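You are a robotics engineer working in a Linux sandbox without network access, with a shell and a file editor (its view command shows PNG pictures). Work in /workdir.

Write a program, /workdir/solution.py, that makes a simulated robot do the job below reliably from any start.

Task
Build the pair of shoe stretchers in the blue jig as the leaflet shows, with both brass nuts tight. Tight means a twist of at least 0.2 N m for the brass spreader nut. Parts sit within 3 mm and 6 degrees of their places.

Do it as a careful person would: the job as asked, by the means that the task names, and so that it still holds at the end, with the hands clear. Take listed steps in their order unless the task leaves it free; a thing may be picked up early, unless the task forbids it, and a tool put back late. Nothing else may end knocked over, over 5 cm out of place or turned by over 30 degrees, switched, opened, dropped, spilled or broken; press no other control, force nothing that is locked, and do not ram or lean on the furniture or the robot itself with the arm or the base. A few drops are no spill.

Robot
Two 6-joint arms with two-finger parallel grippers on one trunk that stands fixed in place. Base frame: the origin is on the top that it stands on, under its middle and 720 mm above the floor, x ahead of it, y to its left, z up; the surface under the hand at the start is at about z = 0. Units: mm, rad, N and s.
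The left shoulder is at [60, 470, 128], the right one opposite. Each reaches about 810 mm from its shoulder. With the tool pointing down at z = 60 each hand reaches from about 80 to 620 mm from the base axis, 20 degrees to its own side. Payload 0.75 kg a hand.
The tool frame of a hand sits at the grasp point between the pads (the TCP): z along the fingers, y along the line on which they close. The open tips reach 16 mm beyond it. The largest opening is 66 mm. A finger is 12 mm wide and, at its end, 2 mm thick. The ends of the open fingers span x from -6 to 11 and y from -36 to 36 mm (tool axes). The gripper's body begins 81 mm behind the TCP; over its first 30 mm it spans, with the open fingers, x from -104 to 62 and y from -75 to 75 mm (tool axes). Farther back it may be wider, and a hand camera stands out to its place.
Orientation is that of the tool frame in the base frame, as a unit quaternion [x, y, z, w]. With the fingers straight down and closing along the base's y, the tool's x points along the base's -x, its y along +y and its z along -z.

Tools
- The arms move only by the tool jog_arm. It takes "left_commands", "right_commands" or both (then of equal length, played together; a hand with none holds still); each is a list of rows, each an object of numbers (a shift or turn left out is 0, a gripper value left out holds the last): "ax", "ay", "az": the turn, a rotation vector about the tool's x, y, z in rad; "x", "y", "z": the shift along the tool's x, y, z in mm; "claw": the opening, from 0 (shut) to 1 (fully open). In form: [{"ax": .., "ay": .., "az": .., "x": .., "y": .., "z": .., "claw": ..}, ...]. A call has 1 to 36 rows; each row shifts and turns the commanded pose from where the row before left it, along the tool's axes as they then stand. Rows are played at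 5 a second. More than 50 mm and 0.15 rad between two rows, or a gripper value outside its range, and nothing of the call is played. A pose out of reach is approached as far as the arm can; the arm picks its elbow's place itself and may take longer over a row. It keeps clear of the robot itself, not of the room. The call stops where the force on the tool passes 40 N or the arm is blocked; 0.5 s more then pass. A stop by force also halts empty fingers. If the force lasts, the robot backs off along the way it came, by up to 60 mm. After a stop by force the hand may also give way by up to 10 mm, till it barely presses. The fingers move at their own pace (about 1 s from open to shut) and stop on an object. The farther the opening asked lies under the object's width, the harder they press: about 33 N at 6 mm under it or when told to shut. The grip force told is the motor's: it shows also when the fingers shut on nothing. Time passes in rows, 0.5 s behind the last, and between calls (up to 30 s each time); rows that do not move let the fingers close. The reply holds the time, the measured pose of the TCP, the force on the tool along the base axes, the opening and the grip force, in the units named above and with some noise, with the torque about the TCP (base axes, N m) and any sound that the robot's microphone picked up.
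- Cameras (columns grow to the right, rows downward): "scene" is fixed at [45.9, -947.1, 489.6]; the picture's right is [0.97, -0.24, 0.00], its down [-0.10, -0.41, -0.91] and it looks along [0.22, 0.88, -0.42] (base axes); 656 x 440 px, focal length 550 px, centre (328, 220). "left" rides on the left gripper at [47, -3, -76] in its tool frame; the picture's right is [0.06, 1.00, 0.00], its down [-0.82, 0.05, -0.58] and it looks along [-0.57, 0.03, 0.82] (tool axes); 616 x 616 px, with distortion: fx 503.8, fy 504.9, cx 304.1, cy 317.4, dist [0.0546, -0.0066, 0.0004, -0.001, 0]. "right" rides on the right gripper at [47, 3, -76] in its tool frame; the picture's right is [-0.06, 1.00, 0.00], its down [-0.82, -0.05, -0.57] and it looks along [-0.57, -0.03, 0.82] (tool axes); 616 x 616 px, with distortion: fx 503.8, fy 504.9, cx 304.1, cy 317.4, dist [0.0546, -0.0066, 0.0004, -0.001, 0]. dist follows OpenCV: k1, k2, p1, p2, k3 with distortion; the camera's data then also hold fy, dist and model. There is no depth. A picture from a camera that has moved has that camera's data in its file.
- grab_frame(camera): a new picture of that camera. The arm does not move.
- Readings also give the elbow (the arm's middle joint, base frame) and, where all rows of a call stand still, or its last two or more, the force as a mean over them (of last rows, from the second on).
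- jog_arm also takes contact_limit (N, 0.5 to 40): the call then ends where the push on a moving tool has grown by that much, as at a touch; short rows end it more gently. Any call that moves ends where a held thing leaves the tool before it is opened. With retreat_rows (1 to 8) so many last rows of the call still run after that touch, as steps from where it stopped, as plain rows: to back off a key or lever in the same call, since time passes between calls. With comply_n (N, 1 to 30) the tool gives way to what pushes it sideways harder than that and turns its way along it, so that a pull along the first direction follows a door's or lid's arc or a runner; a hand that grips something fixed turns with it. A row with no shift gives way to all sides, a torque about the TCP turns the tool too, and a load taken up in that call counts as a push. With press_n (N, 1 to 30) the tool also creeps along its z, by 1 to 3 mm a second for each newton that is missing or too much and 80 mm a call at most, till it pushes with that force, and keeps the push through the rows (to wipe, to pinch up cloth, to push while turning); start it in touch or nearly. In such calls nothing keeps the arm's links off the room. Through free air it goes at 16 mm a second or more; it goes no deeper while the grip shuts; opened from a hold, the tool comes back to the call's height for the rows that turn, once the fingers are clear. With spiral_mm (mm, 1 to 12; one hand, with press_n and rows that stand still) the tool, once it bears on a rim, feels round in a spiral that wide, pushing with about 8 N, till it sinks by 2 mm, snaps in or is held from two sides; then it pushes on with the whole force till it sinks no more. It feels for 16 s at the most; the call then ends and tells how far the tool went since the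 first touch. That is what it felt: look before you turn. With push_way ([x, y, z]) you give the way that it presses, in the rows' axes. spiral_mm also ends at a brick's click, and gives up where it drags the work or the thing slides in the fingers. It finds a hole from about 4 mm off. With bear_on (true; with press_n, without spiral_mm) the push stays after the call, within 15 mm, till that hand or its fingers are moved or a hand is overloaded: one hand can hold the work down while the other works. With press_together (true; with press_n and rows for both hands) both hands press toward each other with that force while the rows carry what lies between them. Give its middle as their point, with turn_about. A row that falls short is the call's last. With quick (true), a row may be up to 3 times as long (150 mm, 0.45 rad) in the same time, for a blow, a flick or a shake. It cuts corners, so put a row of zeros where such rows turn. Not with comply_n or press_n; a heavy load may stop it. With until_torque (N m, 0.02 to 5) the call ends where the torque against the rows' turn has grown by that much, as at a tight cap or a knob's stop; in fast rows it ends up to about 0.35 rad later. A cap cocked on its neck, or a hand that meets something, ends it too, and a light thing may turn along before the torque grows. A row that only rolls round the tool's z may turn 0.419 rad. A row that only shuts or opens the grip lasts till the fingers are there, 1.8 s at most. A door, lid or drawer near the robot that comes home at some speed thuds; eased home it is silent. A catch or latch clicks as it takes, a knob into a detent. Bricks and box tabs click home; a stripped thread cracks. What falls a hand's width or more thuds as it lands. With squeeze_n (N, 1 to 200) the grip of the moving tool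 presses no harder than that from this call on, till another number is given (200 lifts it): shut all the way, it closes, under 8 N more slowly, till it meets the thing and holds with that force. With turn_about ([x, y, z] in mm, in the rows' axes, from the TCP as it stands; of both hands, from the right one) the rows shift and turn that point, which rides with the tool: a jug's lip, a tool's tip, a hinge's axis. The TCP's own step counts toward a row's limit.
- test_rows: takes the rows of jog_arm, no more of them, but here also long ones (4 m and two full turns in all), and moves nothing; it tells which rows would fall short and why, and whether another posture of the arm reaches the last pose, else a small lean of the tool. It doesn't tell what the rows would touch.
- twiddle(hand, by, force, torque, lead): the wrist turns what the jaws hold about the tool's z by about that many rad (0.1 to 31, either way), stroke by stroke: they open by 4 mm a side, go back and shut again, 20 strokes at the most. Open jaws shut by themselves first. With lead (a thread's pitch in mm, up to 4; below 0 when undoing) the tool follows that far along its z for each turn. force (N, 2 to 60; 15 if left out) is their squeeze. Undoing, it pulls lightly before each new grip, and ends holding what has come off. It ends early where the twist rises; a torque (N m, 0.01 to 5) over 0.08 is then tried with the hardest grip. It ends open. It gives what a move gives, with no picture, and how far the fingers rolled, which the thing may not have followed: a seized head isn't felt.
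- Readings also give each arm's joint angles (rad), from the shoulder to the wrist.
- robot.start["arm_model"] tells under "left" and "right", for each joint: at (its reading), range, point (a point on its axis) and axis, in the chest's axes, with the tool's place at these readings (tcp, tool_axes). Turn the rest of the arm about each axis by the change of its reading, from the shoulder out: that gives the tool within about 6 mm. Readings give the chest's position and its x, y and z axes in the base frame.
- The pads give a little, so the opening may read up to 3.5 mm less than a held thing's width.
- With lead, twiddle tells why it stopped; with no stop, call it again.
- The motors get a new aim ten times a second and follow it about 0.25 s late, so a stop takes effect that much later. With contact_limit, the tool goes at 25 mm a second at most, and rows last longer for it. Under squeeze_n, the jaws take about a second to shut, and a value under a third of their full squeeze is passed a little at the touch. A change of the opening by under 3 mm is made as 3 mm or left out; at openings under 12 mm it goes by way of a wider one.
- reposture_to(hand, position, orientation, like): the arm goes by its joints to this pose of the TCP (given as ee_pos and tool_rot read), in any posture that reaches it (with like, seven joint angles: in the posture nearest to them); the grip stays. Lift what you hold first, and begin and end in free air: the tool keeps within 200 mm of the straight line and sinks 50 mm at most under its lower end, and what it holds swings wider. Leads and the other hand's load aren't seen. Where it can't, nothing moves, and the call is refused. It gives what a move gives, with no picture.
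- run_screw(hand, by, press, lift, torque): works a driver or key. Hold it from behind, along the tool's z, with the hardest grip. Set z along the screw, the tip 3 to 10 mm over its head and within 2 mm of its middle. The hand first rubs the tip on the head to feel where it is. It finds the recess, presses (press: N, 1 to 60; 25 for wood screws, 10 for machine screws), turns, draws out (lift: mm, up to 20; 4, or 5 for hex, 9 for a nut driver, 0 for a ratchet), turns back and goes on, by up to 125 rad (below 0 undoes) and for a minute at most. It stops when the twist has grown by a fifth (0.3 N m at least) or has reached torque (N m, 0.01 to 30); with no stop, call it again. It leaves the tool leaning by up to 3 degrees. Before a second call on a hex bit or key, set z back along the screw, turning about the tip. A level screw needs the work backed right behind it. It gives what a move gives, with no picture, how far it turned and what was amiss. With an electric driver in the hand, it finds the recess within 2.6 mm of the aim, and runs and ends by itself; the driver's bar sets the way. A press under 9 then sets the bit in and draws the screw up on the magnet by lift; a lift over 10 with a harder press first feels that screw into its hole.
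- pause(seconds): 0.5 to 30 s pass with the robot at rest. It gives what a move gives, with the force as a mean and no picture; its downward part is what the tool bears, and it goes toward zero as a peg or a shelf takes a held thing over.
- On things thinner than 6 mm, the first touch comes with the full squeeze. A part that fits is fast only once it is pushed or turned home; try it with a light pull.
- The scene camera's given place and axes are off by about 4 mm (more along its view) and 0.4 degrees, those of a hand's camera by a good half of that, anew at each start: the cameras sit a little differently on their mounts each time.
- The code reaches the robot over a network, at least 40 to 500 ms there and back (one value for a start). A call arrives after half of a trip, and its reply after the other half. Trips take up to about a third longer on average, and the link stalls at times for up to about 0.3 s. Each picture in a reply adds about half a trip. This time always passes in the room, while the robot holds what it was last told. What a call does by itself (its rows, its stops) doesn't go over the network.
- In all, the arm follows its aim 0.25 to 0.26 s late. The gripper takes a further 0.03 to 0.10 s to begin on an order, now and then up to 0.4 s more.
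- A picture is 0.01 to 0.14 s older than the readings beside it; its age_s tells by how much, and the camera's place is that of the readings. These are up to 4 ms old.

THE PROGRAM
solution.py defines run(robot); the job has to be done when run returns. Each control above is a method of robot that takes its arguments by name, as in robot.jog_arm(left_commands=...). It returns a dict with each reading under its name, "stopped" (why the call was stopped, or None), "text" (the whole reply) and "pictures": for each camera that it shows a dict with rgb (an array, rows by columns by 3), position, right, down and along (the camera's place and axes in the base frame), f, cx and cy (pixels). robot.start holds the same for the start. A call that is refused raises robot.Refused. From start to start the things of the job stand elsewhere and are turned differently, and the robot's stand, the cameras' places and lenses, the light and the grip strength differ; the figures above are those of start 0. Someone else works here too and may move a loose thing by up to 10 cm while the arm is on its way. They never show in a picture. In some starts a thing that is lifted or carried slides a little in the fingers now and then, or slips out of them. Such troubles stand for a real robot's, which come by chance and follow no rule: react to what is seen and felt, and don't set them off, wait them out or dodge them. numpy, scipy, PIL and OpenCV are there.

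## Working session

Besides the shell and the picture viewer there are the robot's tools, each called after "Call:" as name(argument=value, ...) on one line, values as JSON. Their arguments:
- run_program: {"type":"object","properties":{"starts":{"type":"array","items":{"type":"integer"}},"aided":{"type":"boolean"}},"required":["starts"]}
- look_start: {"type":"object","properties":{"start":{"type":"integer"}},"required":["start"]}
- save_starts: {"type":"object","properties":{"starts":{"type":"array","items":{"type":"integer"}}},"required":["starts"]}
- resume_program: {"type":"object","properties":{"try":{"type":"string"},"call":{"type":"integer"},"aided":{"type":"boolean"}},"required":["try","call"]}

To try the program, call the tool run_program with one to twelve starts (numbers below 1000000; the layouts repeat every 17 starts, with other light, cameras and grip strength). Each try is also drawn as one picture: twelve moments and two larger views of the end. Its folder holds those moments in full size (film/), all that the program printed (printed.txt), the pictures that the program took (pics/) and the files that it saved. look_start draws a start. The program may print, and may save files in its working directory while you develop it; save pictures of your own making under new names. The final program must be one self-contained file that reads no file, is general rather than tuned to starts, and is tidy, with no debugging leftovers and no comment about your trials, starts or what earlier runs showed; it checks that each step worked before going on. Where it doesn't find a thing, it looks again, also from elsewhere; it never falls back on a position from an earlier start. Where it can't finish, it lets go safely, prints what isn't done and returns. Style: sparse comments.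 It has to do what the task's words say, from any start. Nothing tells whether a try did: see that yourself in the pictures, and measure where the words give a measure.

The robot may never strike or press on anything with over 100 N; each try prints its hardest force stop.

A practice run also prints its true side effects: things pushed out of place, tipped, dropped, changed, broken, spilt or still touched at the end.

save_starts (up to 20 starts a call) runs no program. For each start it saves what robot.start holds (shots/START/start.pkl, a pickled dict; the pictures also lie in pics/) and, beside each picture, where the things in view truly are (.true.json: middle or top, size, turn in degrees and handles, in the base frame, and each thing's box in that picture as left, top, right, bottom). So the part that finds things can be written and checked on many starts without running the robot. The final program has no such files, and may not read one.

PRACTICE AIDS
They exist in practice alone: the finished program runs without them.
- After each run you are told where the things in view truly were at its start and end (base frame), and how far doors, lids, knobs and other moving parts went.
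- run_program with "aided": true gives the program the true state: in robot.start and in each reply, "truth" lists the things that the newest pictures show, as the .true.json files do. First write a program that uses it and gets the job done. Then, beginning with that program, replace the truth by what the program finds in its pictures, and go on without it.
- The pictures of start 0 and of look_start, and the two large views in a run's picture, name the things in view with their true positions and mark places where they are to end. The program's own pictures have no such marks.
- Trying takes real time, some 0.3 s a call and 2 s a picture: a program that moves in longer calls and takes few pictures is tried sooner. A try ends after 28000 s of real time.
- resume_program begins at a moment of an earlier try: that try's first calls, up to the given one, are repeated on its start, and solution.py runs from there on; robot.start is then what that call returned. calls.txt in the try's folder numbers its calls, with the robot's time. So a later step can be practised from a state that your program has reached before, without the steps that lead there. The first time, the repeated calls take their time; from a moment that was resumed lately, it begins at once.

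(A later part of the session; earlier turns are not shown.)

```bash
cd /workdir/my; cat src/a_geometry.py src/b_shapes.py
```

```text
"""Builds the two shoe stretchers in the jig.

Each arm calibrates itself on the jig, finds the parts by fitting their outlines to its pictures, and sets
them in place in the leaflet's order. Lengths are in mm. The work frame has its origin on the table under the
middle of the jig, x toward the toe end and z up.
"""
import collections
import contextlib
import functools
import itertools

import cv2
import numpy as np
from scipy.spatial import ConvexHull
from scipy.spatial.transform import Rotation

cv2.setNumThreads(1)
X, Y, Z = np.eye(3)


def LOG(*a):
    pass


class Trouble(Exception):
    """A step went wrong and has to be tried again."""


# ---------------------------------------------------------------- poses

def make(position=(0, 0, 0), rotation=np.eye(3)):
    position, rotation = np.asarray(position, float), np.asarray(rotation, float)
    pose = np.zeros(np.broadcast_shapes(position.shape[:-1], rotation.shape[:-2]) + (4, 4))
    pose[..., :3, :3], pose[..., :3, 3], pose[..., 3, 3] = rotation, position, 1
    return pose


def shift(x=0.0, y=0.0, z=0.0):
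    return make((x, y, z))


def turn(axis, angle):
    angle = np.asarray(angle, float)[..., None, None]
    k = np.cross(np.eye(3), axis)
    return make(rotation=np.eye(3) + np.sin(angle) * k + (1 - np.cos(angle)) * (k @ k))


def inv(pose):
    back = np.swapaxes(pose[..., :3, :3], -1, -2)
    return make(-(back @ pose[..., :3, 3:])[..., 0], back)


def apply(pose, points):
    return points @ np.swapaxes(pose[..., :3, :3], -1, -2) + (pose[..., None, :3, 3] if pose.ndim > 2 else pose[:3, 3])


def exp6(twist):
    return make(twist[..., :3], Rotation.from_rotvec(twist[..., 3:]).as_matrix())


def log6(pose):
    return np.concatenate([pose[..., :3, 3], Rotation.from_matrix(pose[..., :3, :3]).as_rotvec()], -1)


def norm(v):
    return np.linalg.norm(v, axis=-1)


def unit(v):
    return v / norm(v)[..., None]


def stiffness(*sigmas):
    return np.diag(1 / np.array(sigmas, float) ** 2)


def degrees(start, stop, step):
    return np.radians(np.arange(start, stop + step / 2, step))


# ---------------------------------------------------------------- shapes

def box(x0, x1, y0, y1):
    return np.array([[x0, y0], [x1, y0], [x1, y1], [x0, y1]], float)


def ring(x, y, radius, count=16):
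    a = np.arange(count) * 2 * np.pi / count
    return np.c_[x + radius * np.cos(a), y + radius * np.sin(a)]


def rounded(x0, x1, y0, y1, radius):
    a = degrees(180, 270, 22.5)
    centres = box(x0 + radius, x1 - radius, y0 + radius, y1 - radius)
    return np.vstack([c + radius * np.c_[np.cos(a + k * np.pi / 2), np.sin(a + k * np.pi / 2)]
                      for k, c in enumerate(centres)])


def at(outline, *heights):
    return np.vstack([np.c_[outline, np.full(len(outline), float(z))] for z in heights])


def planes_of(points):
    return np.unique(np.round(ConvexHull(points).equations, 5), axis=0)


def outside(planes, points):
    """How far each point lies outside a convex solid, at least."""
    return (points @ planes[:, :3].T + planes[:, 3]).max(-1)


def skin(points, spacing):
    """Points spread over the hull of the given ones."""
    found = []
    for corners in points[ConvexHull(points).simplices]:
        n = int(norm(corners - np.roll(corners, 1, 0)).max() / spacing * 1.5) + 1
        i, j = np.triu_indices(n + 1)
        found.append(np.c_[i, j - i, n - j] / n @ corners)
    found = np.vstack([points] + found)
    return found[np.unique(np.round(found / spacing), axis=0, return_index=True)[1]]


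class Shape:
    """Convex solids together with the edges that can show in a picture."""

    def __init__(self):
        self.solids, self.corners, self.lines, self.holes, self.tint = [], [], [], [], None

    def solid(self, points, sharp=50, drawn=True):
        hull = ConvexHull(points)
        self.solids.append(planes_of(points))
        self.corners.append(points[hull.vertices])
        normals = hull.equations[:, :3]
        for face, k in itertools.product(range(len(normals) if drawn else 0), range(3)):
            other, ends = hull.neighbors[face, k], points[np.delete(hull.simplices[face], k)]
            bend = normals[face] @ normals[other]
            if other > face and bend < 0.999999:
                self.line(*ends, normals[face], normals[other], bend < np.cos(np.radians(sharp)))
        return self

    def line(self, a, b, normal, other, sharp=True):
        stops = np.linspace(a, b, int(np.ceil(norm(b - a) / 12)) + 1)
        self.lines += [np.r_[p, q, normal, other, sharp] for p, q in zip(stops, stops[1:])]

    def loop(self, points, normal):
        for a, b in zip(points, np.roll(points, -1, 0)):
            self.line(a, b, normal, normal)
        return self

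    def bore(self, x, y, radius, dark=False):
        rim, planes = ring(x, y, radius), self.solids[0]
        upper = planes[planes[:, 2] > 0.05]
        top = (-(rim @ upper[:, :2].T + upper[:, 3]) / upper[:, 2]).min(1)
        if dark:
            self.holes += [(np.array([x, y, top.mean()]), Z, radius), (np.array([x, y, 0]), -Z, radius)]
        return self.loop(np.c_[rim, top], Z).loop(at(rim, 0), -Z)

    def include(self, other, offset):
        self.solids += [planes_of(points + offset) for points in other.corners]
        self.corners += [points + offset for points in other.corners]
        self.lines += list(other.edges + np.r_[offset, offset, np.zeros(7)])

    def edges(self):
        return np.array(self.lines)

    def hull(self):
        points = np.vstack(self.corners)
        return points[ConvexHull(points).vertices]

    def middle(self):
        return (self.hull.min(0) + self.hull.max(0)) / 2

    def radius(self):
        return norm(self.hull - self.middle).max()

    def surface(self):
        return np.vstack([skin(points, 3.0) for points in self.corners])

    def sparse(self):
        return skin(self.hull, 8.0)

    def patches(self):
        """Points spread evenly over the surface, and normals as long as the area that each stands for."""
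        hulls, count = [ConvexHull(points) for points in self.corners], 500
        a, b, c = np.swapaxes(np.concatenate([hull.points[hull.simplices] for hull in hulls]), 0, 1)
        area, steps = np.cumsum(norm(np.cross(b - a, c - a)) / 2), np.arange(count) + 0.5
        i, uv = np.searchsorted(area, steps / count * area[-1]), np.outer(steps, (0.7549, 0.5698)) % 1
        u, v = np.where(uv.sum(1) > 1, 1 - uv.T, uv.T)[..., None]
        normals = np.vstack([hull.equations[:, :3] for hull in hulls])[i] * area[-1] / count
        return np.float32(a[i] + u * (b - a)[i] + v * (c - a)[i]), np.float32(normals)

    def envelope(self):
        ways = unit(np.array([v for v in itertools.product((-2, -1, 0, 1, 2), repeat=3) if np.gcd.reduce(v) == 1]))
        return np.c_[ways, -(ways @ self.hull.T).max(1)]

    def hides(self, eye, points):
        hidden = np.zeros(len(points), bool)
        for planes in self.solids:
            a = planes[:, :3] @ eye + planes[:, 3] + 0.25
            b = points @ planes[:, :3].T + planes[:, 3] + 0.25
            t = a / np.where(a == b, 1e-9, a - b)
            enter = np.where((a > 0) & (b <= 0), t, 0).max(1)
            leave = np.where((a <= 0) & (b > 0), t, 1).min(1)
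            hidden |= (enter < leave) & ~((a > 0) & (b > 0)).any(1)
        return hidden


STUD = Shape().solid(np.vstack([at(ring(170, 0, 3), 3, 55.9), at(ring(170, 0, 2), 57.4)]))


def spine_shape():
    shape = Shape().solid(at(rounded(0, 57.85, -14.7, 14.7, 4.3), 0, 4))
    shape.solid(at(rounded(132.2, 205.8, -29.7, 29.7, 4.3), 0, 4))
    for x in (51.7, 133.4):
        shape.solid(at(box(x, x + 4.5, -13.85, 13.85), 3, 20.9))
    for y in (-8.53, 8.53):
        shape.solid(at(ring(y, 14.9, 4.55, 20), 54.7, 134.4)[:, [2, 0, 1]])
    for x, y, top in ((9.8, 0, 30.5), (34.8, 0, 30.5), (157.9, -25, 30.5), (157.9, 25, 30.5), (196, -23, 24.3),
                      (196, 23, 24.3)):
        shape.solid(np.vstack([at(ring(x, y, 3), 3, top - 3.1), at(ring(x, y, 1.6), top)]))
    return shape.solid(STUD.hull)


def toe_shape(hand):
    section = np.array([(0, 0), (.9, 0), (.97, .2), (1, .33), (.96, .58), (.86, .76), (.66, .93), (.45, .99), (0, 1)])
    stations = ((0, 28.9, 33.4), (17.8, 32.5, 33.4), (44.1, 33, 33.3), (61.1, 30.65, 29.6), (76.7, 26.4, 24.5),
                (89.7, 20.2, 19.3), (100, 12, 14.2), (105.2, 3.7, 9.25))
    points = np.vstack([at(section * [hand * width, height], x)[:, [2, 0, 1]] for x, width, height in stations])
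    return Shape().solid(points).bore(18, 15 * hand, 3.5, True).bore(56, 13 * hand, 3.5, True)


def heel_shape():
    a, points = degrees(-90, 90, 15), []
    for z, half, length, bend in ((0, 20.55, 52.55, 30.4), (5.15, 22.8, 54.65, 32.5), (27.4, 22.5, 54.3, 31.85),
                                  (38.3, 20.25, 51.85, 30.35), (42.3, 17.1, 48, 28)):
        back = np.c_[-bend - (length - bend) * np.cos(a), half * np.sin(a)]
        points.append(at(np.vstack([back, [[0, half - 0.8], [0, 0.8 - half]]]), z))
    return Shape().solid(np.vstack(points)).bore(-15.1, 0, 3.5, True).bore(-40.1, 0, 3.5, True)


def wedge_shape():
    shape = Shape().solid(at(rounded(-15, 15, -20, 20, 5), 18, 26.9))
    shape.solid(np.vstack([at(box(-15, 15, -6.65, 6.65), 0), at(box(-15, 15, -9.45, 9.45), 18.4)]))
    return shape.bore(0, 0, 3.8)


def nut_shape():
    return Shape().solid(at(ring(0, 0, 12.85, 32), 0, 12)).bore(0, 0, 3.3)


TABLE, MAT, JIG_TOP, POCKET_FLOOR, STATION, TABLE_EDGE = 0.7, 11.0, 25.0, 21.8, 55.0, 525.0
JIG_RIM = rounded(-135, 135, -104.9, 104.9, 7.8)
JIG = Shape().solid(at(JIG_RIM, MAT, JIG_TOP), sharp=180)


def bench_shape():
    shape = Shape().solid(at(JIG_RIM, MAT, JIG_TOP), drawn=False).loop(at(JIG_RIM, JIG_TOP), Z)
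    for y, (x0, x1, half) in itertools.product((-STATION, STATION), ((12.4, 88.95, 31.25), (-119.55, -59.1, 16.25))):
        rim = at(box(x0, x1, y - half, y + half), JIG_TOP)
        for a, b, wall in zip(rim, np.roll(rim, -1, 0), (Y, -X, -Y, X)):
            shape.line(a, b, wall, Z)
    return shape.loop(at(box(-146.4, 146.1, -416.6, 416.6), MAT - 0.25), Z)


BENCH = bench_shape()
PEGS = Shape().solid(at(ring(0, 365, 2.7, 8), MAT, 23)).solid(at(ring(75, 365, 2.7, 8), MAT, 23))
BOARD = at(box(-150, 150, -420, 420), -50, MAT)

MAX_OPENING, FINGERTIP, PAD_MIDDLE = 66.0, 16.0, 2.5
FINGER = np.vstack([at(box(-3.5, 8.5, 0, 2), 16), at(box(-25, 30, 1, 23), -44), at(box(-19, 24, 1, 25), -74)])
HAND_BODY = [at(box(-22, 27, -76, 76), -72, -98), at(box(25, 62, -14, 14), -63, -90),
             at(box(-108, -22, -23, 23), -80, -128), at(box(-32, 32, -42, 42), -95, -230)]


def fingers(opening):
    return [(FINGER + Y * opening / 2) * [1, side, 1] for side in (-1, 1)]
```

```bash
cd /workdir/my; cat src/c_arm.py src/d_vision.py
```

```text
# ---------------------------------------------------------------- arms

UPPER_ARM, FOREARM, HAND = np.array([59.55, 0, 300]), 300.0, 199.75
LOWEST = np.array([-2.95, -1.72, 0.42, -2.9, 0.3, -2.93])
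HIGHEST = np.array([2.95, 1.15, 2.95, 2.9, 2.1, 2.93])
PLAY = np.array([5, 11.5, 9, 3, 1, 4.3]) / 1000
DROOP = np.array([0, 18, 0, 0, 0, 0]) / 1000
SWAY = np.array([10, 0, 0, 8, 0, 8]) / 1000
ARCH = np.array([0, -1, 0, 0, 0.7, 0])
OFFSET_STEP = np.array([8, 8, 8, 0.03, 0.03, 0.03])
ROLL_LIMIT = 2.75
TRAVEL = np.array([2, 2, 1.5, 1, 1, 0.7])
DOWN = turn(Y, np.pi)
CALIBRATION_PRIOR = stiffness(*[0.04] * 6, 30, 30, 6, 0.008, 0.008, 0.06, *[2.5] * 3, *[0.005] * 3)
VIEW_NOISE = np.diag(np.array([0.3] * 3 + [0.001] * 3) ** 2)


def forward(q, side):
    """The tool's pose seen from the shoulder."""
    q = np.moveaxis(q, -1, 0)
    return (turn(Z, -side * q[0]) @ turn(Y, q[1]) @ make(UPPER_ARM) @ turn(Y, q[2]) @ shift(z=FOREARM)
            @ turn(Z, -side * q[3]) @ turn(Y, q[4]) @ shift(z=HAND) @ turn(Z, -side * q[5]))


def inverse(pose, side):
    wrist = pose[..., :3, 3] - HAND * pose[..., :3, 2]
    heading, upper = np.arctan2(wrist[..., 1], wrist[..., 0]), norm(UPPER_ARM)
    bend = np.arccos(np.clip((norm(wrist) ** 2 - upper ** 2 - FOREARM ** 2) / (2 * upper * FOREARM), -1, 1))
    crook = np.arctan2(UPPER_ARM[0], UPPER_ARM[2])
    lean = (np.arctan2(norm(wrist[..., :2]), wrist[..., 2]) - crook
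            - np.arctan2(FOREARM * np.sin(bend), upper + FOREARM * np.cos(bend)))
    m = inv(turn(Z, heading) @ turn(Y, lean + bend + crook)) @ pose
    return np.stack([-side * heading, lean, bend + crook, -side * np.arctan2(m[..., 1, 2], m[..., 0, 2]),
                     np.arccos(np.clip(m[..., 2, 2], -1, 1)), -side * np.arctan2(m[..., 2, 1], -m[..., 2, 0])], -1)


def way_in(tool):
    """The direction nearest to straight up along which the fingers can leave a part."""
    return unit(Z - tool[2, 1] * tool[:3, 1])


def camera_pose(picture):
    axes = np.array([picture['right'], picture['down'], picture['along']]).T
    return make(picture['position'], Rotation.from_matrix(axes).as_matrix())


class Arm:
    """One arm. Its joint offsets, its place and its camera's mount are learnt from pictures of the bench."""

    def __init__(self, robot, name):
        self.robot, self.name, self.side = robot, name, 1 if name == 'left' else -1
        reply = robot.pause(seconds=1)
        angles = np.delete(reply[name + '_joint angles'], 2)
        self.shoulder = np.array(reply[name + '_ee_pos']) - forward(angles, self.side)[:3, 3]
        self.read(reply)
        self.offset, self.approaches = np.zeros(6), 0
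        self.restart()
        self.base, self.mounts = make(self.shoulder), []
        self.first = self.picture()
        self.errors, self.spread, self.sightings = np.zeros(18), np.linalg.inv(CALIBRATION_PRIOR), []
        self.load, self.width, self.mat_tones, self.mat = None, 0.0, [], np.zeros(3, np.float32)

    def read(self, reply):
        pose = forward(np.delete(reply[self.name + '_joint angles'], 2), self.side)
        pose[:3, 3] = reply[self.name + '_ee_pos'] - self.shoulder
        self.q, self.opening = inverse(pose, self.side), reply[self.name + '_gripper_width']
        self.twist = -pose[:3, 2] @ reply[self.name + '_moment']
        return reply

    def call(self, control, **arguments):
        try:
            return self.read(getattr(self.robot, control)(**arguments))
        except self.robot.Refused as refusal:
            self.restart()
            raise Trouble(f'the robot refused a move: {refusal}')

    @property
    def calibrated(self):
        return len(self.sightings) >= 9

    @property
    def dropped(self):
        return self.load and self.opening < self.width - 6

    def picture(self):
        picture = self.robot.grab_frame(camera=self.name)['pictures'][self.name]
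        self.mounts.append(log6(inv(make(self.shoulder) @ forward(self.q, self.side)) @ camera_pose(picture)))
        self.mount = exp6(np.median(self.mounts, 0))
        return picture

    def joints_at(self, told):
        """The joint readings that go with a camera pose as the robot tells it."""
        return inverse(make(-self.shoulder) @ told @ inv(self.mount), self.side)

    @property
    def root(self):
        return self.base @ exp6(self.errors[6:12])

    @property
    def eye(self):
        return self.mount @ exp6(self.errors[12:])

    def tool(self, q=None):
        return self.root @ forward((self.q if q is None else q) + self.errors[:6], self.side)

    def solve(self, pose):
        """Joint readings for tool poses, and how far they keep from the joints' limits."""
        q = inverse(inv(self.root) @ pose, self.side) - self.errors[:6]
        low, high = np.minimum(q, q + self.errors[:6]), np.maximum(q, q + self.errors[:6])
        return q, np.minimum(low - LOWEST, HIGHEST - high).min(-1)

    def camera_model(self, q):
        """Camera poses at these readings, and their change with each calibration value."""
        e = (self.errors + np.vstack([np.zeros(18), np.eye(18) * 1e-5]))
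        poses = ((self.base @ exp6(e[:, 6:12])) @ forward(q[:, None] + e[:, :6], self.side)
                 @ (self.mount @ exp6(e[:, 12:])))
        change = log6((inv(poses[:, :1]) @ poses[:, 1:]).reshape(-1, 4, 4)).reshape(-1, 18, 6) / 1e-5
        return poses[:, 0], np.swapaxes(change, 1, 2)

    def doubt(self, cameras, jacobians):
        """The covariance of these camera poses, and how many pixels the bench may seem out of place from them."""
        spread = jacobians @ self.spread @ np.swapaxes(jacobians, 1, 2) + VIEW_NOISE
        sigma = np.sqrt(np.diagonal(spread, axis1=1, axis2=2))
        angle = sigma[:, 3:5].max(1) + sigma[:, :3].max(1) / np.maximum(cameras[:, 2, 3] - MAT, 60)
        return spread, 2 * self.first['f'] * angle

    def learn(self, told, camera, information):
        weight = np.linalg.inv(np.linalg.inv(information + 1e-6 * np.eye(6)) + VIEW_NOISE)
        self.sightings.append((told, camera, weight))
        told, cameras, weights = map(np.array, zip(*self.sightings))
        q, trust = self.joints_at(told), np.ones(len(told))
        for _ in range(4):
            poses, jacobian = self.camera_model(q)
            miss = log6(inv(poses) @ cameras)
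            weighted = np.swapaxes(jacobian, 1, 2) @ weights * trust[:, None, None]
            self.spread = np.linalg.inv(CALIBRATION_PRIOR + (weighted @ jacobian).sum(0))
            step = self.spread @ (np.einsum('nij,nj->i', weighted, miss) - CALIBRATION_PRIOR @ self.errors)
            self.errors = self.errors + step
            miss -= jacobian @ step
            trust = 1 / (1 + np.einsum('ni,nij,nj->n', miss, weights, miss) / 25)

    def jog(self, rows, **options):
        return self.call('jog_arm', **{self.name + '_commands': rows}, **options)

    def wrist(self, q):
        return forward(q, self.side) @ shift(z=-HAND)

    def lead(self, q):
        """The pose to ask for, so that the motors aim at these angles."""
        wrist, offset = self.wrist(q), exp6(self.offset)
        return make(wrist[..., :3, 3] + offset[:3, 3], offset[:3, :3] @ wrist[..., :3, :3]) @ shift(z=HAND)

    def restart(self, command=None):
        self.command = (self.q if command is None else command).copy()
        self.aim, self.way, self.sent = self.q.copy(), np.zeros(6), self.lead(self.command)

    def rows_to(self, command):
        for count in itertools.count(int(np.abs(command - self.command).max() / 0.2) + 1):
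            poses = np.concatenate([[self.sent], self.lead(np.linspace(self.command, command, count + 1)[1:])])
            steps = log6(inv(poses[:-1]) @ poses[1:])
            if norm(steps[:, :3]).max() <= 45 and norm(steps[:, 3:]).max() <= 0.145:
                self.command, self.sent = command, poses[-1]
                return [dict(zip(('x', 'y', 'z', 'ax', 'ay', 'az'), map(float, step))) for step in steps]

    def follow(self, path, opening=None, gain=1.0, **options):
        """Go through joint readings, leading each joint by its droop and, the way it moves, by its friction's play.

        This share of what is missed at the end is added to later moves; with none, the hand may be touching.
        """
        run, rows, start = np.zeros(6), [], self.command
        for q in path:
            move = np.where(np.abs(q - self.aim) > 0.0008, q - self.aim, 0)
            self.way, run = np.where(move, np.sign(move), self.way), np.where(move * run < 0, 0, run) + move
            self.aim = self.aim + move
            rows += self.rows_to(self.aim + self.way * PLAY - DROOP * np.sin(self.aim[1] + 0.2))
        if opening is not None:
            rows[0]['claw'] = float(np.clip(opening / MAX_OPENING, 0, 1))
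        for first in range(0, len(rows), 36):
            reply = self.jog(rows[first:first + 36], **options)
            if reply['stopped'] and 'contact_limit' in options and not self.dropped:
                line = np.linspace(start, self.command, 100)
                LOG('touch')
                return self.restart(line[norm((self.tool(line) - self.tool())[:, :3, 3]).argmin()])
            if reply['stopped']:
                self.restart()
                raise Trouble(f'the {self.name} arm was stopped on its way')
            if self.dropped:
                self.restart(self.q if first + 36 < len(rows) else self.command)
                raise Trouble(f'the {self.load.kind.name} has slipped out')
        LOG('arrived', self.name, round(gain, 2), self.lag.round(1), *(v.round(4).tolist() for v in (self.q, self.command - self.q, run)), self.offset * [1, 1, 1, 1e3, 1e3, 1e3])
        if 'out of reach' not in reply['text']:
            self.correct(gain, np.clip(np.abs(run) / 0.008 + [0, 1, 1, 0, 1, 0], 0, 1))
        elif norm(self.lag) > 6 or f'row {len(rows) - first}:' in reply['text']:
            LOG('short', [line for line in reply['text'].split('\n') if 'out of reach' in line])
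            self.restart()
            raise Trouble(f'the {self.name} arm does not reach that far')
        if gain and norm(self.lag) > 18:
            raise Trouble(f'the {self.name} arm is held up by something')

    def correct(self, gain, moved):
        """Learn from what the joints have missed, as far as they have moved at all."""
        wanted, reached = self.wrist(np.array([self.aim, self.aim + moved * (self.q - self.aim)]))
        miss = np.r_[(wanted - reached)[:3, 3], log6(wanted @ inv(reached))[3:]]
        self.offset = self.offset + np.clip(gain * miss, -OFFSET_STEP, OFFSET_STEP)
        self.approaches *= gain < 1

    @property
    def lag(self):
        return (self.tool() - self.tool(self.aim))[:3, 3]

    def glide(self, target, step=12.0, **options):
        """Go in a straight line."""
        start = self.tool(self.aim)
        twist = log6(inv(start) @ target)
        count = int(max(norm(twist[:3]) / step, norm(twist[3:]) / 0.1)) + 1
        path, margin = self.solve(start @ exp6(np.linspace(0, twist, count + 1)[1:]))
        if margin.min() < -0.1 or np.abs(np.diff([self.aim, *path], axis=0)).max() > 1:
            raise Trouble(f'the {self.name} arm cannot go that way')
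        self.follow(path, **options)

    def settle(self, target, up, points, tolerance, depth=4.0, tries=5):
        """Come down onto a pose, always in the same way, till these points of the tool's frame are in place."""
        path = self.solve(make(np.outer((8, 18, 18, 15, 12, 9, 6, 3, 0), up)) @ target)[0]
        path += np.outer((0, 1, 1, 0.67, 0.33, 0, 0, 0, 0), SWAY)
        for _ in range(tries):
            self.follow(path[int(self.over(target) > -1.5):], gain=0.9 / min(self.approaches + 1, 3.5))
            self.approaches += 1
            miss = apply(self.tool(), points) - apply(target, points)
            LOG('settle', self.approaches, miss.ravel())
            if norm(miss[:, :2]).max() < tolerance and abs(miss[0, 2]) < depth:
                break

    def lower(self, target, way=Z):
        """Go down gently to a pose, and a little on if the joints stick short of it. Tells what is left."""
        self.glide(target, 3, gain=0, contact_limit=16)
        if 2.5 < self.lag[2] < 5.5:
            self.glide(make(-2.5 * way) @ target, 1.3, gain=0, contact_limit=16)
        return self.over(target)

    def creep(self, target, band):
        """Go down in small steps till the tool is no more than a band's height over a pose."""
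        for _ in range(8):
            if self.over(target) > band and self.lag[2] < 10:
                step = np.clip(self.over(target) - band - 1.5, 1.3, 9)
                self.glide(shift(z=-step) @ self.tool(self.aim), 3, gain=0, contact_limit=16)

    def over(self, pose):
        return self.tool()[2, 3] - pose[2, 3]

    def relax(self):
        """Take the strain off the joints, so that the hand stays where it is when it lets go."""
        self.aim, self.way = self.q.copy(), np.zeros(6)
        self.follow([self.aim], gain=0)

    def withdraw(self, distance=55, gain=1.0):
        target = make(distance * (Z if self.load else way_in(self.tool()))) @ self.tool(self.aim)
        if self.solve(target)[1] > -0.08:
            self.glide(target, 7, gain=gain)
        else:
            self.follow(self.aim + np.outer(np.arange(1, 9) * distance / 4400, ARCH), gain=gain)

    def roll(self, angle, opening=None):
        """Turn the hand about its own axis, clockwise as seen from behind."""
        count = int(abs(angle) / 0.41) + 1
        row = {'az': float(angle / count), **({} if opening is None else {'claw': opening / MAX_OPENING})}
        if self.jog([row] * count)['stopped']:
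            self.restart()
            raise Trouble(f'the {self.name} hand was stopped in a turn')
        self.sent = self.sent @ turn(Z, angle)
        self.command[5] -= self.side * angle
        self.aim[5] -= self.side * angle

    def room_to_roll(self, way):
        return ROLL_LIMIT + way * self.side * self.aim[5]

    def grip(self, opening):
        self.jog([{'claw': float(np.clip(opening / MAX_OPENING, 0, 1))}])


# ---------------------------------------------------------------- pictures

TINTS = ('steel', 'cedar', 'black', 'brass')
CONTRASTS = {'cedar': ('steel', 'black'), 'black': ('cedar', 'brass'), 'brass': ('steel', 'cedar', 'black')}


@functools.lru_cache
def lens_maps(f, fy, cx, cy, distortion, size):
    given, ideal = (np.array([[f, 0, cx], [0, v, cy], [0, 0, 1]]) for v in (fy, f))
    return cv2.initUndistortRectifyMap(given, np.array(distortion, float), None, ideal, size, cv2.CV_32FC1)


def sample(image, pixels, method=cv2.INTER_LINEAR):
    pixels = pixels.astype(np.float32)
    return cv2.remap(image, pixels[..., 0], pixels[..., 1], method, borderMode=cv2.BORDER_REPLICATE)


class View:
    """A hand camera's picture, free of distortion, with the fingers masked out."""

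    def __init__(self, arm, picture):
        self.focal, self.centre = picture['f'], np.array([picture['cx'], picture['cy']])
        self.size = picture['rgb'].shape[1::-1]
        maps = lens_maps(self.focal, picture['fy'], *self.centre, tuple(picture['dist']), self.size)
        self.image = cv2.GaussianBlur(cv2.remap(picture['rgb'], *maps, cv2.INTER_CUBIC), (0, 0), 0.7)
        self.arm, self.told, self.opening, self.sighting = arm, camera_pose(picture), arm.opening, None
        self.update()

    def update(self):
        self.q = self.arm.joints_at(self.told)
        self.pose = self.arm.tool(self.q) @ self.arm.eye
        if self.sighting:
            _, camera, weight = self.sighting
            self.pose = self.pose @ exp6(VIEW_NOISE @ weight @ log6(inv(self.pose) @ camera))
        self.tool, self.screened = self.pose @ inv(self.arm.eye), (None, None)
        hidden = np.zeros(self.size[::-1], np.uint8)
        for finger in fingers(self.opening):
            cv2.fillConvexPoly(hidden, cv2.convexHull(self.project(apply(self.tool, finger)).astype(np.int32)), 1)
        doubt = np.sqrt(np.diag(self.arm.spread)[12:14].max())
        hidden = cv2.dilate(hidden, np.ones((int(9 + 10 * doubt),) * 2, np.uint8))
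        self.free = np.pad(hidden[14:-14, 14:-14] == 0, 14)

    def project(self, points):
        local = (points - self.pose[:3, 3]) @ self.pose[:3, :3]
        return local[..., :2] / np.maximum(local[..., 2:], 5) * self.focal + self.centre

    def rays(self, pixels):
        flat = (pixels - self.centre) / self.focal
        return unit(np.concatenate([flat, np.ones_like(flat[..., :1])], -1)) @ self.pose[:3, :3].T

    def on_plane(self, pixels, height):
        rays = self.rays(pixels)
        return self.pose[:3, 3] + rays * (height - self.pose[2, 3]) / np.minimum(rays[..., 2:], -0.05)

    def sees(self, points):
        cells = np.clip(np.round(self.project(points)), 0, np.array(self.size) - 1).astype(int)
        return self.free[cells[..., 1], cells[..., 0]] & ((points - self.pose[:3, 3]) @ self.pose[:3, 2] > 15)

    def blueness(self):
        light = np.log(self.image + np.float32(8))
        return cv2.GaussianBlur(light[..., 2] - light[..., 0], (0, 0), 1)

    def tones(self, points):
        """Redness, brightness and blueness where these points show."""
        light = np.log(sample(self.image, self.project(points)) + np.float32(4))
        return light - light[..., 1:2] * np.float32([1, 0, 1])

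    def evidence(self, points, tint):
        """From -1 to 1, whether the points show in this tint; 0 where the picture cannot tell."""
        tones, behind = self.tones(points), sample(self.known, self.project(points), cv2.INTER_NEAREST)
        red, bright, blue = np.moveaxis(tones - self.arm.mat, -1, 0)
        glare = np.clip((tones[..., 1] + np.maximum(tones[..., 0], 0) - np.log(236)) / 0.04, 0, 1)
        pale = np.minimum((blue + 0.11) / 0.04, (0.2 - red) / 0.04)
        grey = np.minimum(pale, (red - 0.035) / 0.02)
        white = np.where(behind, -1, np.minimum(pale, (bright - min(0.5, np.log(235) - self.arm.mat[1])) / 0.05))
        cedar = (red + 0.45 * blue - 0.185) / 0.04
        value = {'cedar': cedar, 'steel': np.maximum(grey, white),
                 'brass': np.maximum((-blue - 1.3 * red - 0.14) / 0.06, white),
                 'black': np.maximum(np.minimum(grey, (-0.15 - bright) / 0.1),
                                     np.minimum((-1.1 - bright) / 0.2, -cedar)),
                 'table': np.minimum(np.minimum(red - 0.12, -0.1 - blue) / 0.02, -cedar)}[tint]
        telling = self.shows(points) & np.isin(behind, [0] + [TINTS.index(t) + 1 for t in CONTRASTS.get(tint, ())])
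        return (np.clip(value, -1 if tint == 'black' else glare - 1, 1) * telling).astype(np.float32)

    def cover(self, things, furniture):
        """Note the tint and the distance of known things in the picture. What lies beyond the table counts as hidden."""
        eye, cells = self.pose[:3, 3], np.array(self.size) // 4
        if self.screened[0] is not furniture:
            pixels = np.stack(np.meshgrid(*[np.arange(3.5, n, 8) for n in self.size]), -1)
            points = self.on_plane(pixels.reshape(-1, 2), 1)
            off = furniture.hides(eye, points) | (np.abs(points[:, :2]) > (370, TABLE_EDGE)).any(1)
            self.screened = furniture, cv2.resize(off.reshape(pixels.shape[:2]).astype(np.uint8), self.size)
        self.known, nearest = self.screened[1] * np.uint8(9), np.full(cells[::-1], 1e3, np.float32)
        for shape, pose in sorted(things, key=lambda thing: TINTS.index(thing[0].tint)):
            points = apply(pose, shape.surface)
            spots = (self.project(points) // 4).astype(int)
            inside = ((spots >= 0) & (spots < cells)).all(1) & ((points - eye) @ self.pose[:3, 2] > 5)
            if inside.any():
                np.minimum.at(nearest, tuple(spots[inside].T[::-1]), norm(points[inside] - eye).astype(np.float32))
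                for corners in shape.corners:
                    outline = cv2.convexHull(self.project(apply(pose, corners)).astype(np.int32))
                    cv2.fillConvexPoly(self.known, outline, TINTS.index(shape.tint) + 1)
        self.known = cv2.dilate(self.known, np.ones((5, 5), np.uint8))
        nearest = cv2.resize(cv2.erode(nearest, np.ones((5, 5))), self.size, interpolation=cv2.INTER_NEAREST)
        self.clear = np.where(self.known == 0, 1e4, np.where(self.known == 9, 0, nearest)).astype(np.float32)

    def shows(self, points):
        """Whether the points lie in the picture with nothing known in front of them."""
        clear = sample(self.clear, self.project(points), cv2.INTER_NEAREST)
        return self.sees(points) & (norm(points - self.pose[:3, 3]) < clear)

    def outline(self, shape, pose, blockers=(), step=4):
        """Visible points on the shape's edges, with their pixels and the edges' outward normals."""
        eye, edges = apply(inv(pose), self.pose[:3, 3]), shape.edges
        toward = unit(eye - edges[:, :3])
        front, other = (toward * edges[:, 6:9]).sum(1), (toward * edges[:, 9:12]).sum(1)
        edges = edges[(front * other < 0) | (edges[:, 12] > 0) & (np.minimum(front, other) > 0.15)]
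        ends = apply(pose, edges[:, :6].reshape(-1, 3))
        near = self.sees(ends).reshape(-1, 2).any(1)
        if not near.any():
            return np.zeros((0, 3)), np.zeros((0, 2)), np.zeros((0, 2))
        edges, (a, b) = edges[near], np.swapaxes(self.project(ends).reshape(-1, 2, 2)[near], 0, 1)
        length = norm(b - a) + 1e-9
        total = np.r_[0, np.cumsum(length)]
        along = np.arange(step / 2, total[-1], step)
        i = np.searchsorted(total, along) - 1
        t = ((along - total[i]) / length[i])[:, None]
        local = edges[i, :3] * (1 - t) + edges[i, 3:6] * t
        points = apply(pose, local)
        pixels, normals = self.project(points), (b - a)[i][:, ::-1] * [1, -1] / length[i, None]
        outward = self.project(apply(pose, local + 0.2 * (edges[i, 6:9] + edges[i, 9:12]))) - pixels
        normals *= np.where((outward * normals).sum(1) < 0, -1, 1)[:, None]
        shown = self.unhidden(points, self.sees(points) & ~shape.hides(eye, local), blockers)
        return points[shown], pixels[shown], normals[shown]

    def unhidden(self, points, shown, blockers):
        for blocker, place in blockers:
            back = inv(place)
            origin, ray = apply(back, self.pose[:3, 3]), unit(points - self.pose[:3, 3]) @ place[:3, :3]
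            close = shown & (norm(np.cross(blocker.middle - origin, ray)) < blocker.radius)
            if close.any():
                shown[close] = ~blocker.hides(origin, apply(back, points[close]))
        return shown

    def nearest_edges(self, pixels, normals, span, mask=None):
        """Offsets along the normals to the likeliest edge, and how distinct each is."""
        reach = np.arange(-int(span) - 2, int(span) + 3.0)
        line = pixels[:, None] + normals[:, None] * reach[:, None]
        aside = normals[:, None, ::-1] * [1.2, -1.2]
        profile = sum(sample(self.image if mask is None else mask, line + k * aside) / 3 for k in (-1, 0, 1))
        slope = (profile[:, 2:] - profile[:, :-2]) / 2
        slope = norm(slope) if mask is None else np.maximum(-slope, 0)
        peaks = (slope[:, 1:-1] >= slope[:, :-2]) & (slope[:, 1:-1] > slope[:, 2:])
        k = (peaks * np.sqrt(slope[:, 1:-1]) * np.exp(-1.5 * (reach[2:-2] / span) ** 2)).argmax(1)
        rows = np.arange(len(k))
        before, top, after = (slope[rows, k + i] for i in range(3))
        weight = peaks[rows, k] * np.clip(top / 3 - 0.4, 0, 1)
        offset = reach[k + 2] + 0.5 * (before - after) / np.minimum(before - 2 * top + after, -1e-6)
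        return np.where(weight > 0, offset, 0), weight

    def nearest_holes(self, shape, pose, span):
        """The shape's open holes, the pixel offsets to the likeliest dark spot near each, and how distinct that is."""
        for middle, normal, radius in shape.holes:
            point = apply(pose, middle)
            toward = self.pose[:3, 3] - point
            if unit(toward) @ pose[:3, :3] @ normal > 0.5 and self.sees(point + at(ring(0, 0, radius, 4), 0)).all():
                cell = radius * self.focal / norm(toward) / 4
                half = int(min(span / cell, 16))
                offsets = np.moveaxis(np.mgrid[-half - 12:half + 13, -half - 12:half + 13], 0, -1) * cell
                light = np.log(sample(self.image, self.project(point) + offsets)[..., 0] + np.float32(8))
                darkness = (cv2.GaussianBlur(light, (0, 0), 5) - cv2.GaussianBlur(light, (0, 0), 2.2))[12:-12, 12:-12]
                offsets = offsets[12:-12, 12:-12]
                best = np.unravel_index((darkness * np.exp(-0.7 * (norm(offsets) / span) ** 2)).argmax(), darkness.shape)
                yield point, offsets[best], np.clip(darkness[best] / 0.15 - 1, 0, 1)

    def pull(self, points, normals):
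        """How far each point's pixel moves along its normal when the point moves."""
        local = (points - self.pose[:3, 3]) @ self.pose[:3, :3]
        depth = local[:, 2:]
        return np.c_[normals, -(normals * local[:, :2]).sum(1, keepdims=True) / depth] * self.focal / depth \
            @ self.pose[:3, :3].T


def align(shape, pose, views, spans, prior, pivot=None, blockers=(), mask=None):
    """Move a shape onto the edges in the pictures. Gives its pose, the share of edges found and the information."""
    pivot = make(apply(pose, shape.middle)) if pivot is None else pivot
    start, total = inv(pivot) @ pose, np.eye(4)
    for span in spans:
        rows = []
        for view in views:
            points, pixels, normals = view.outline(shape, pose, blockers, 4 if span < 6 else 6)
            if len(points):
                found = np.c_[points, normals, np.column_stack(view.nearest_edges(pixels, normals, span, mask)), np.ones(len(points))]
                for point, offset, distinct in view.nearest_holes(shape, pose, 3 * span) if span > 4 else ():
                    found = np.vstack([found] + [[*point, *way, offset @ way, 150 * distinct, 4] for way in np.eye(2)])
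                pull = view.pull(found[:, :3], found[:, 3:5]) @ pivot[:3, :3]
                rows.append(np.c_[pull, np.cross(apply(inv(pivot), found[:, :3]), pull), found[:, 5:]])
        if sum(map(len, rows)) < 12:
            return pose, 0.0, np.zeros((6, 6))
        rows = np.vstack(rows)
        jacobian, offset, distinct = rows[:, :6] / rows[:, 8:], rows[:, 6] / rows[:, 8], rows[:, 7]
        step, scale, gone = np.zeros(6), max(span / 2, 0.6), log6(total)
        for _ in range(6):
            weighted = jacobian.T * distinct / (1 + ((offset - jacobian @ step) / scale) ** 2) ** 2 / (2 * scale) ** 2
            information = weighted @ jacobian
            step = np.linalg.solve(information + prior, weighted @ offset - prior @ gone)
            scale = max(scale * 0.75, span / 8, 0.6)
        total = exp6(step) @ total
        pose = pivot @ total @ start
    return pose, (distinct / (1 + (offset - jacobian @ step) ** 4)).mean(), information


def find_jig(view):
    """The pose of the blue rectangle that the picture shows, or None."""
    cells = np.stack(np.meshgrid(np.arange(20, 700, 4.0), np.arange(-400, 400, 4.0), indexing='ij'), -1)
    points = np.dstack([cells, np.full(cells.shape[:2], JIG_TOP)])
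    seen = view.sees(points).astype(np.float32)
    blue = sample(view.blueness(), view.project(points)) * seen
    offsets = np.stack(np.meshgrid(*[np.arange(-216, 217, 4.0)] * 2, [0.0], indexing='ij'), -1)[:, :, 0]
    best = (0.12, None)
    for yaw in degrees(-30, 30, 3):
        beyond = (np.abs(apply(turn(Z, -yaw), offsets)[..., :2]) - JIG_RIM.max(0)).max(-1)
        inner, outer = (beyond < 0).astype(np.float32), ((beyond > 0) & (beyond < 30)).astype(np.float32)
        (a, count), (b, rim) = ([cv2.filter2D(m, -1, k, borderType=0) for m in (blue, seen)] for k in (inner, outer))
        contrast = (a / (count + 1) - b / (rim + 1)) * (count > 0.6 * inner.sum()) * (rim > 0.4 * outer.sum())
        peak = np.unravel_index(contrast.argmax(), contrast.shape)
        if contrast[peak] > best[0]:
            best = (contrast[peak], shift(*cells[peak]) @ turn(Z, yaw))
    return best[1]


def calibrate(view, blockers):
    """Teach the arm what the bench's edges in this picture tell."""
    arm, pose = view.arm, np.eye(4)
    (spread,), (span,) = arm.doubt(*arm.camera_model(view.q[None]))
    prior = np.linalg.inv(spread * 4)
    if span > 12:
        blue, probes = view.blueness(), at(np.mgrid[-120:121:20, -240:241:20].reshape(2, -1).T, JIG_TOP)
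        probes = probes[view.sees(probes)]
        on, off = np.abs(probes[:, 1]) < 90, np.abs(probes[:, 1]) > 120
        if min(on.sum(), off.sum()) < 12:
            return False
        values = sample(blue, view.project(probes)[None])[0]
        level = (np.percentile(values[on], 60) + np.percentile(values[off], 65)) / 2
        mask = cv2.GaussianBlur(np.clip((blue - level) * 800 + 50, 0, 100), (0, 0), 1)
        pose = align(JIG, pose, [view], np.geomspace(min(span, 60), 6, 6), prior, view.pose, blockers, mask)[0]
    pivot = view.pose
    pose, score, information = align(BENCH, pose, [view], (min(span, 5), 3, 2.5), prior, pivot, blockers)
    if score < (0.75 if span > 8 else 0.55):
        return False
    arm.learn(view.told, inv(pose) @ pivot, information)
    view.sighting = arm.sightings[-1]
    view.update()
    probes = at(np.mgrid[-130:131:30, 125:400:30].reshape(2, -1).T * [1, arm.side], MAT)
    if view.sees(probes).any():
        arm.mat_tones.append(view.tones(probes[None])[0, view.sees(probes)])
        arm.mat = np.median(np.vstack(arm.mat_tones), 0)
    return True
```

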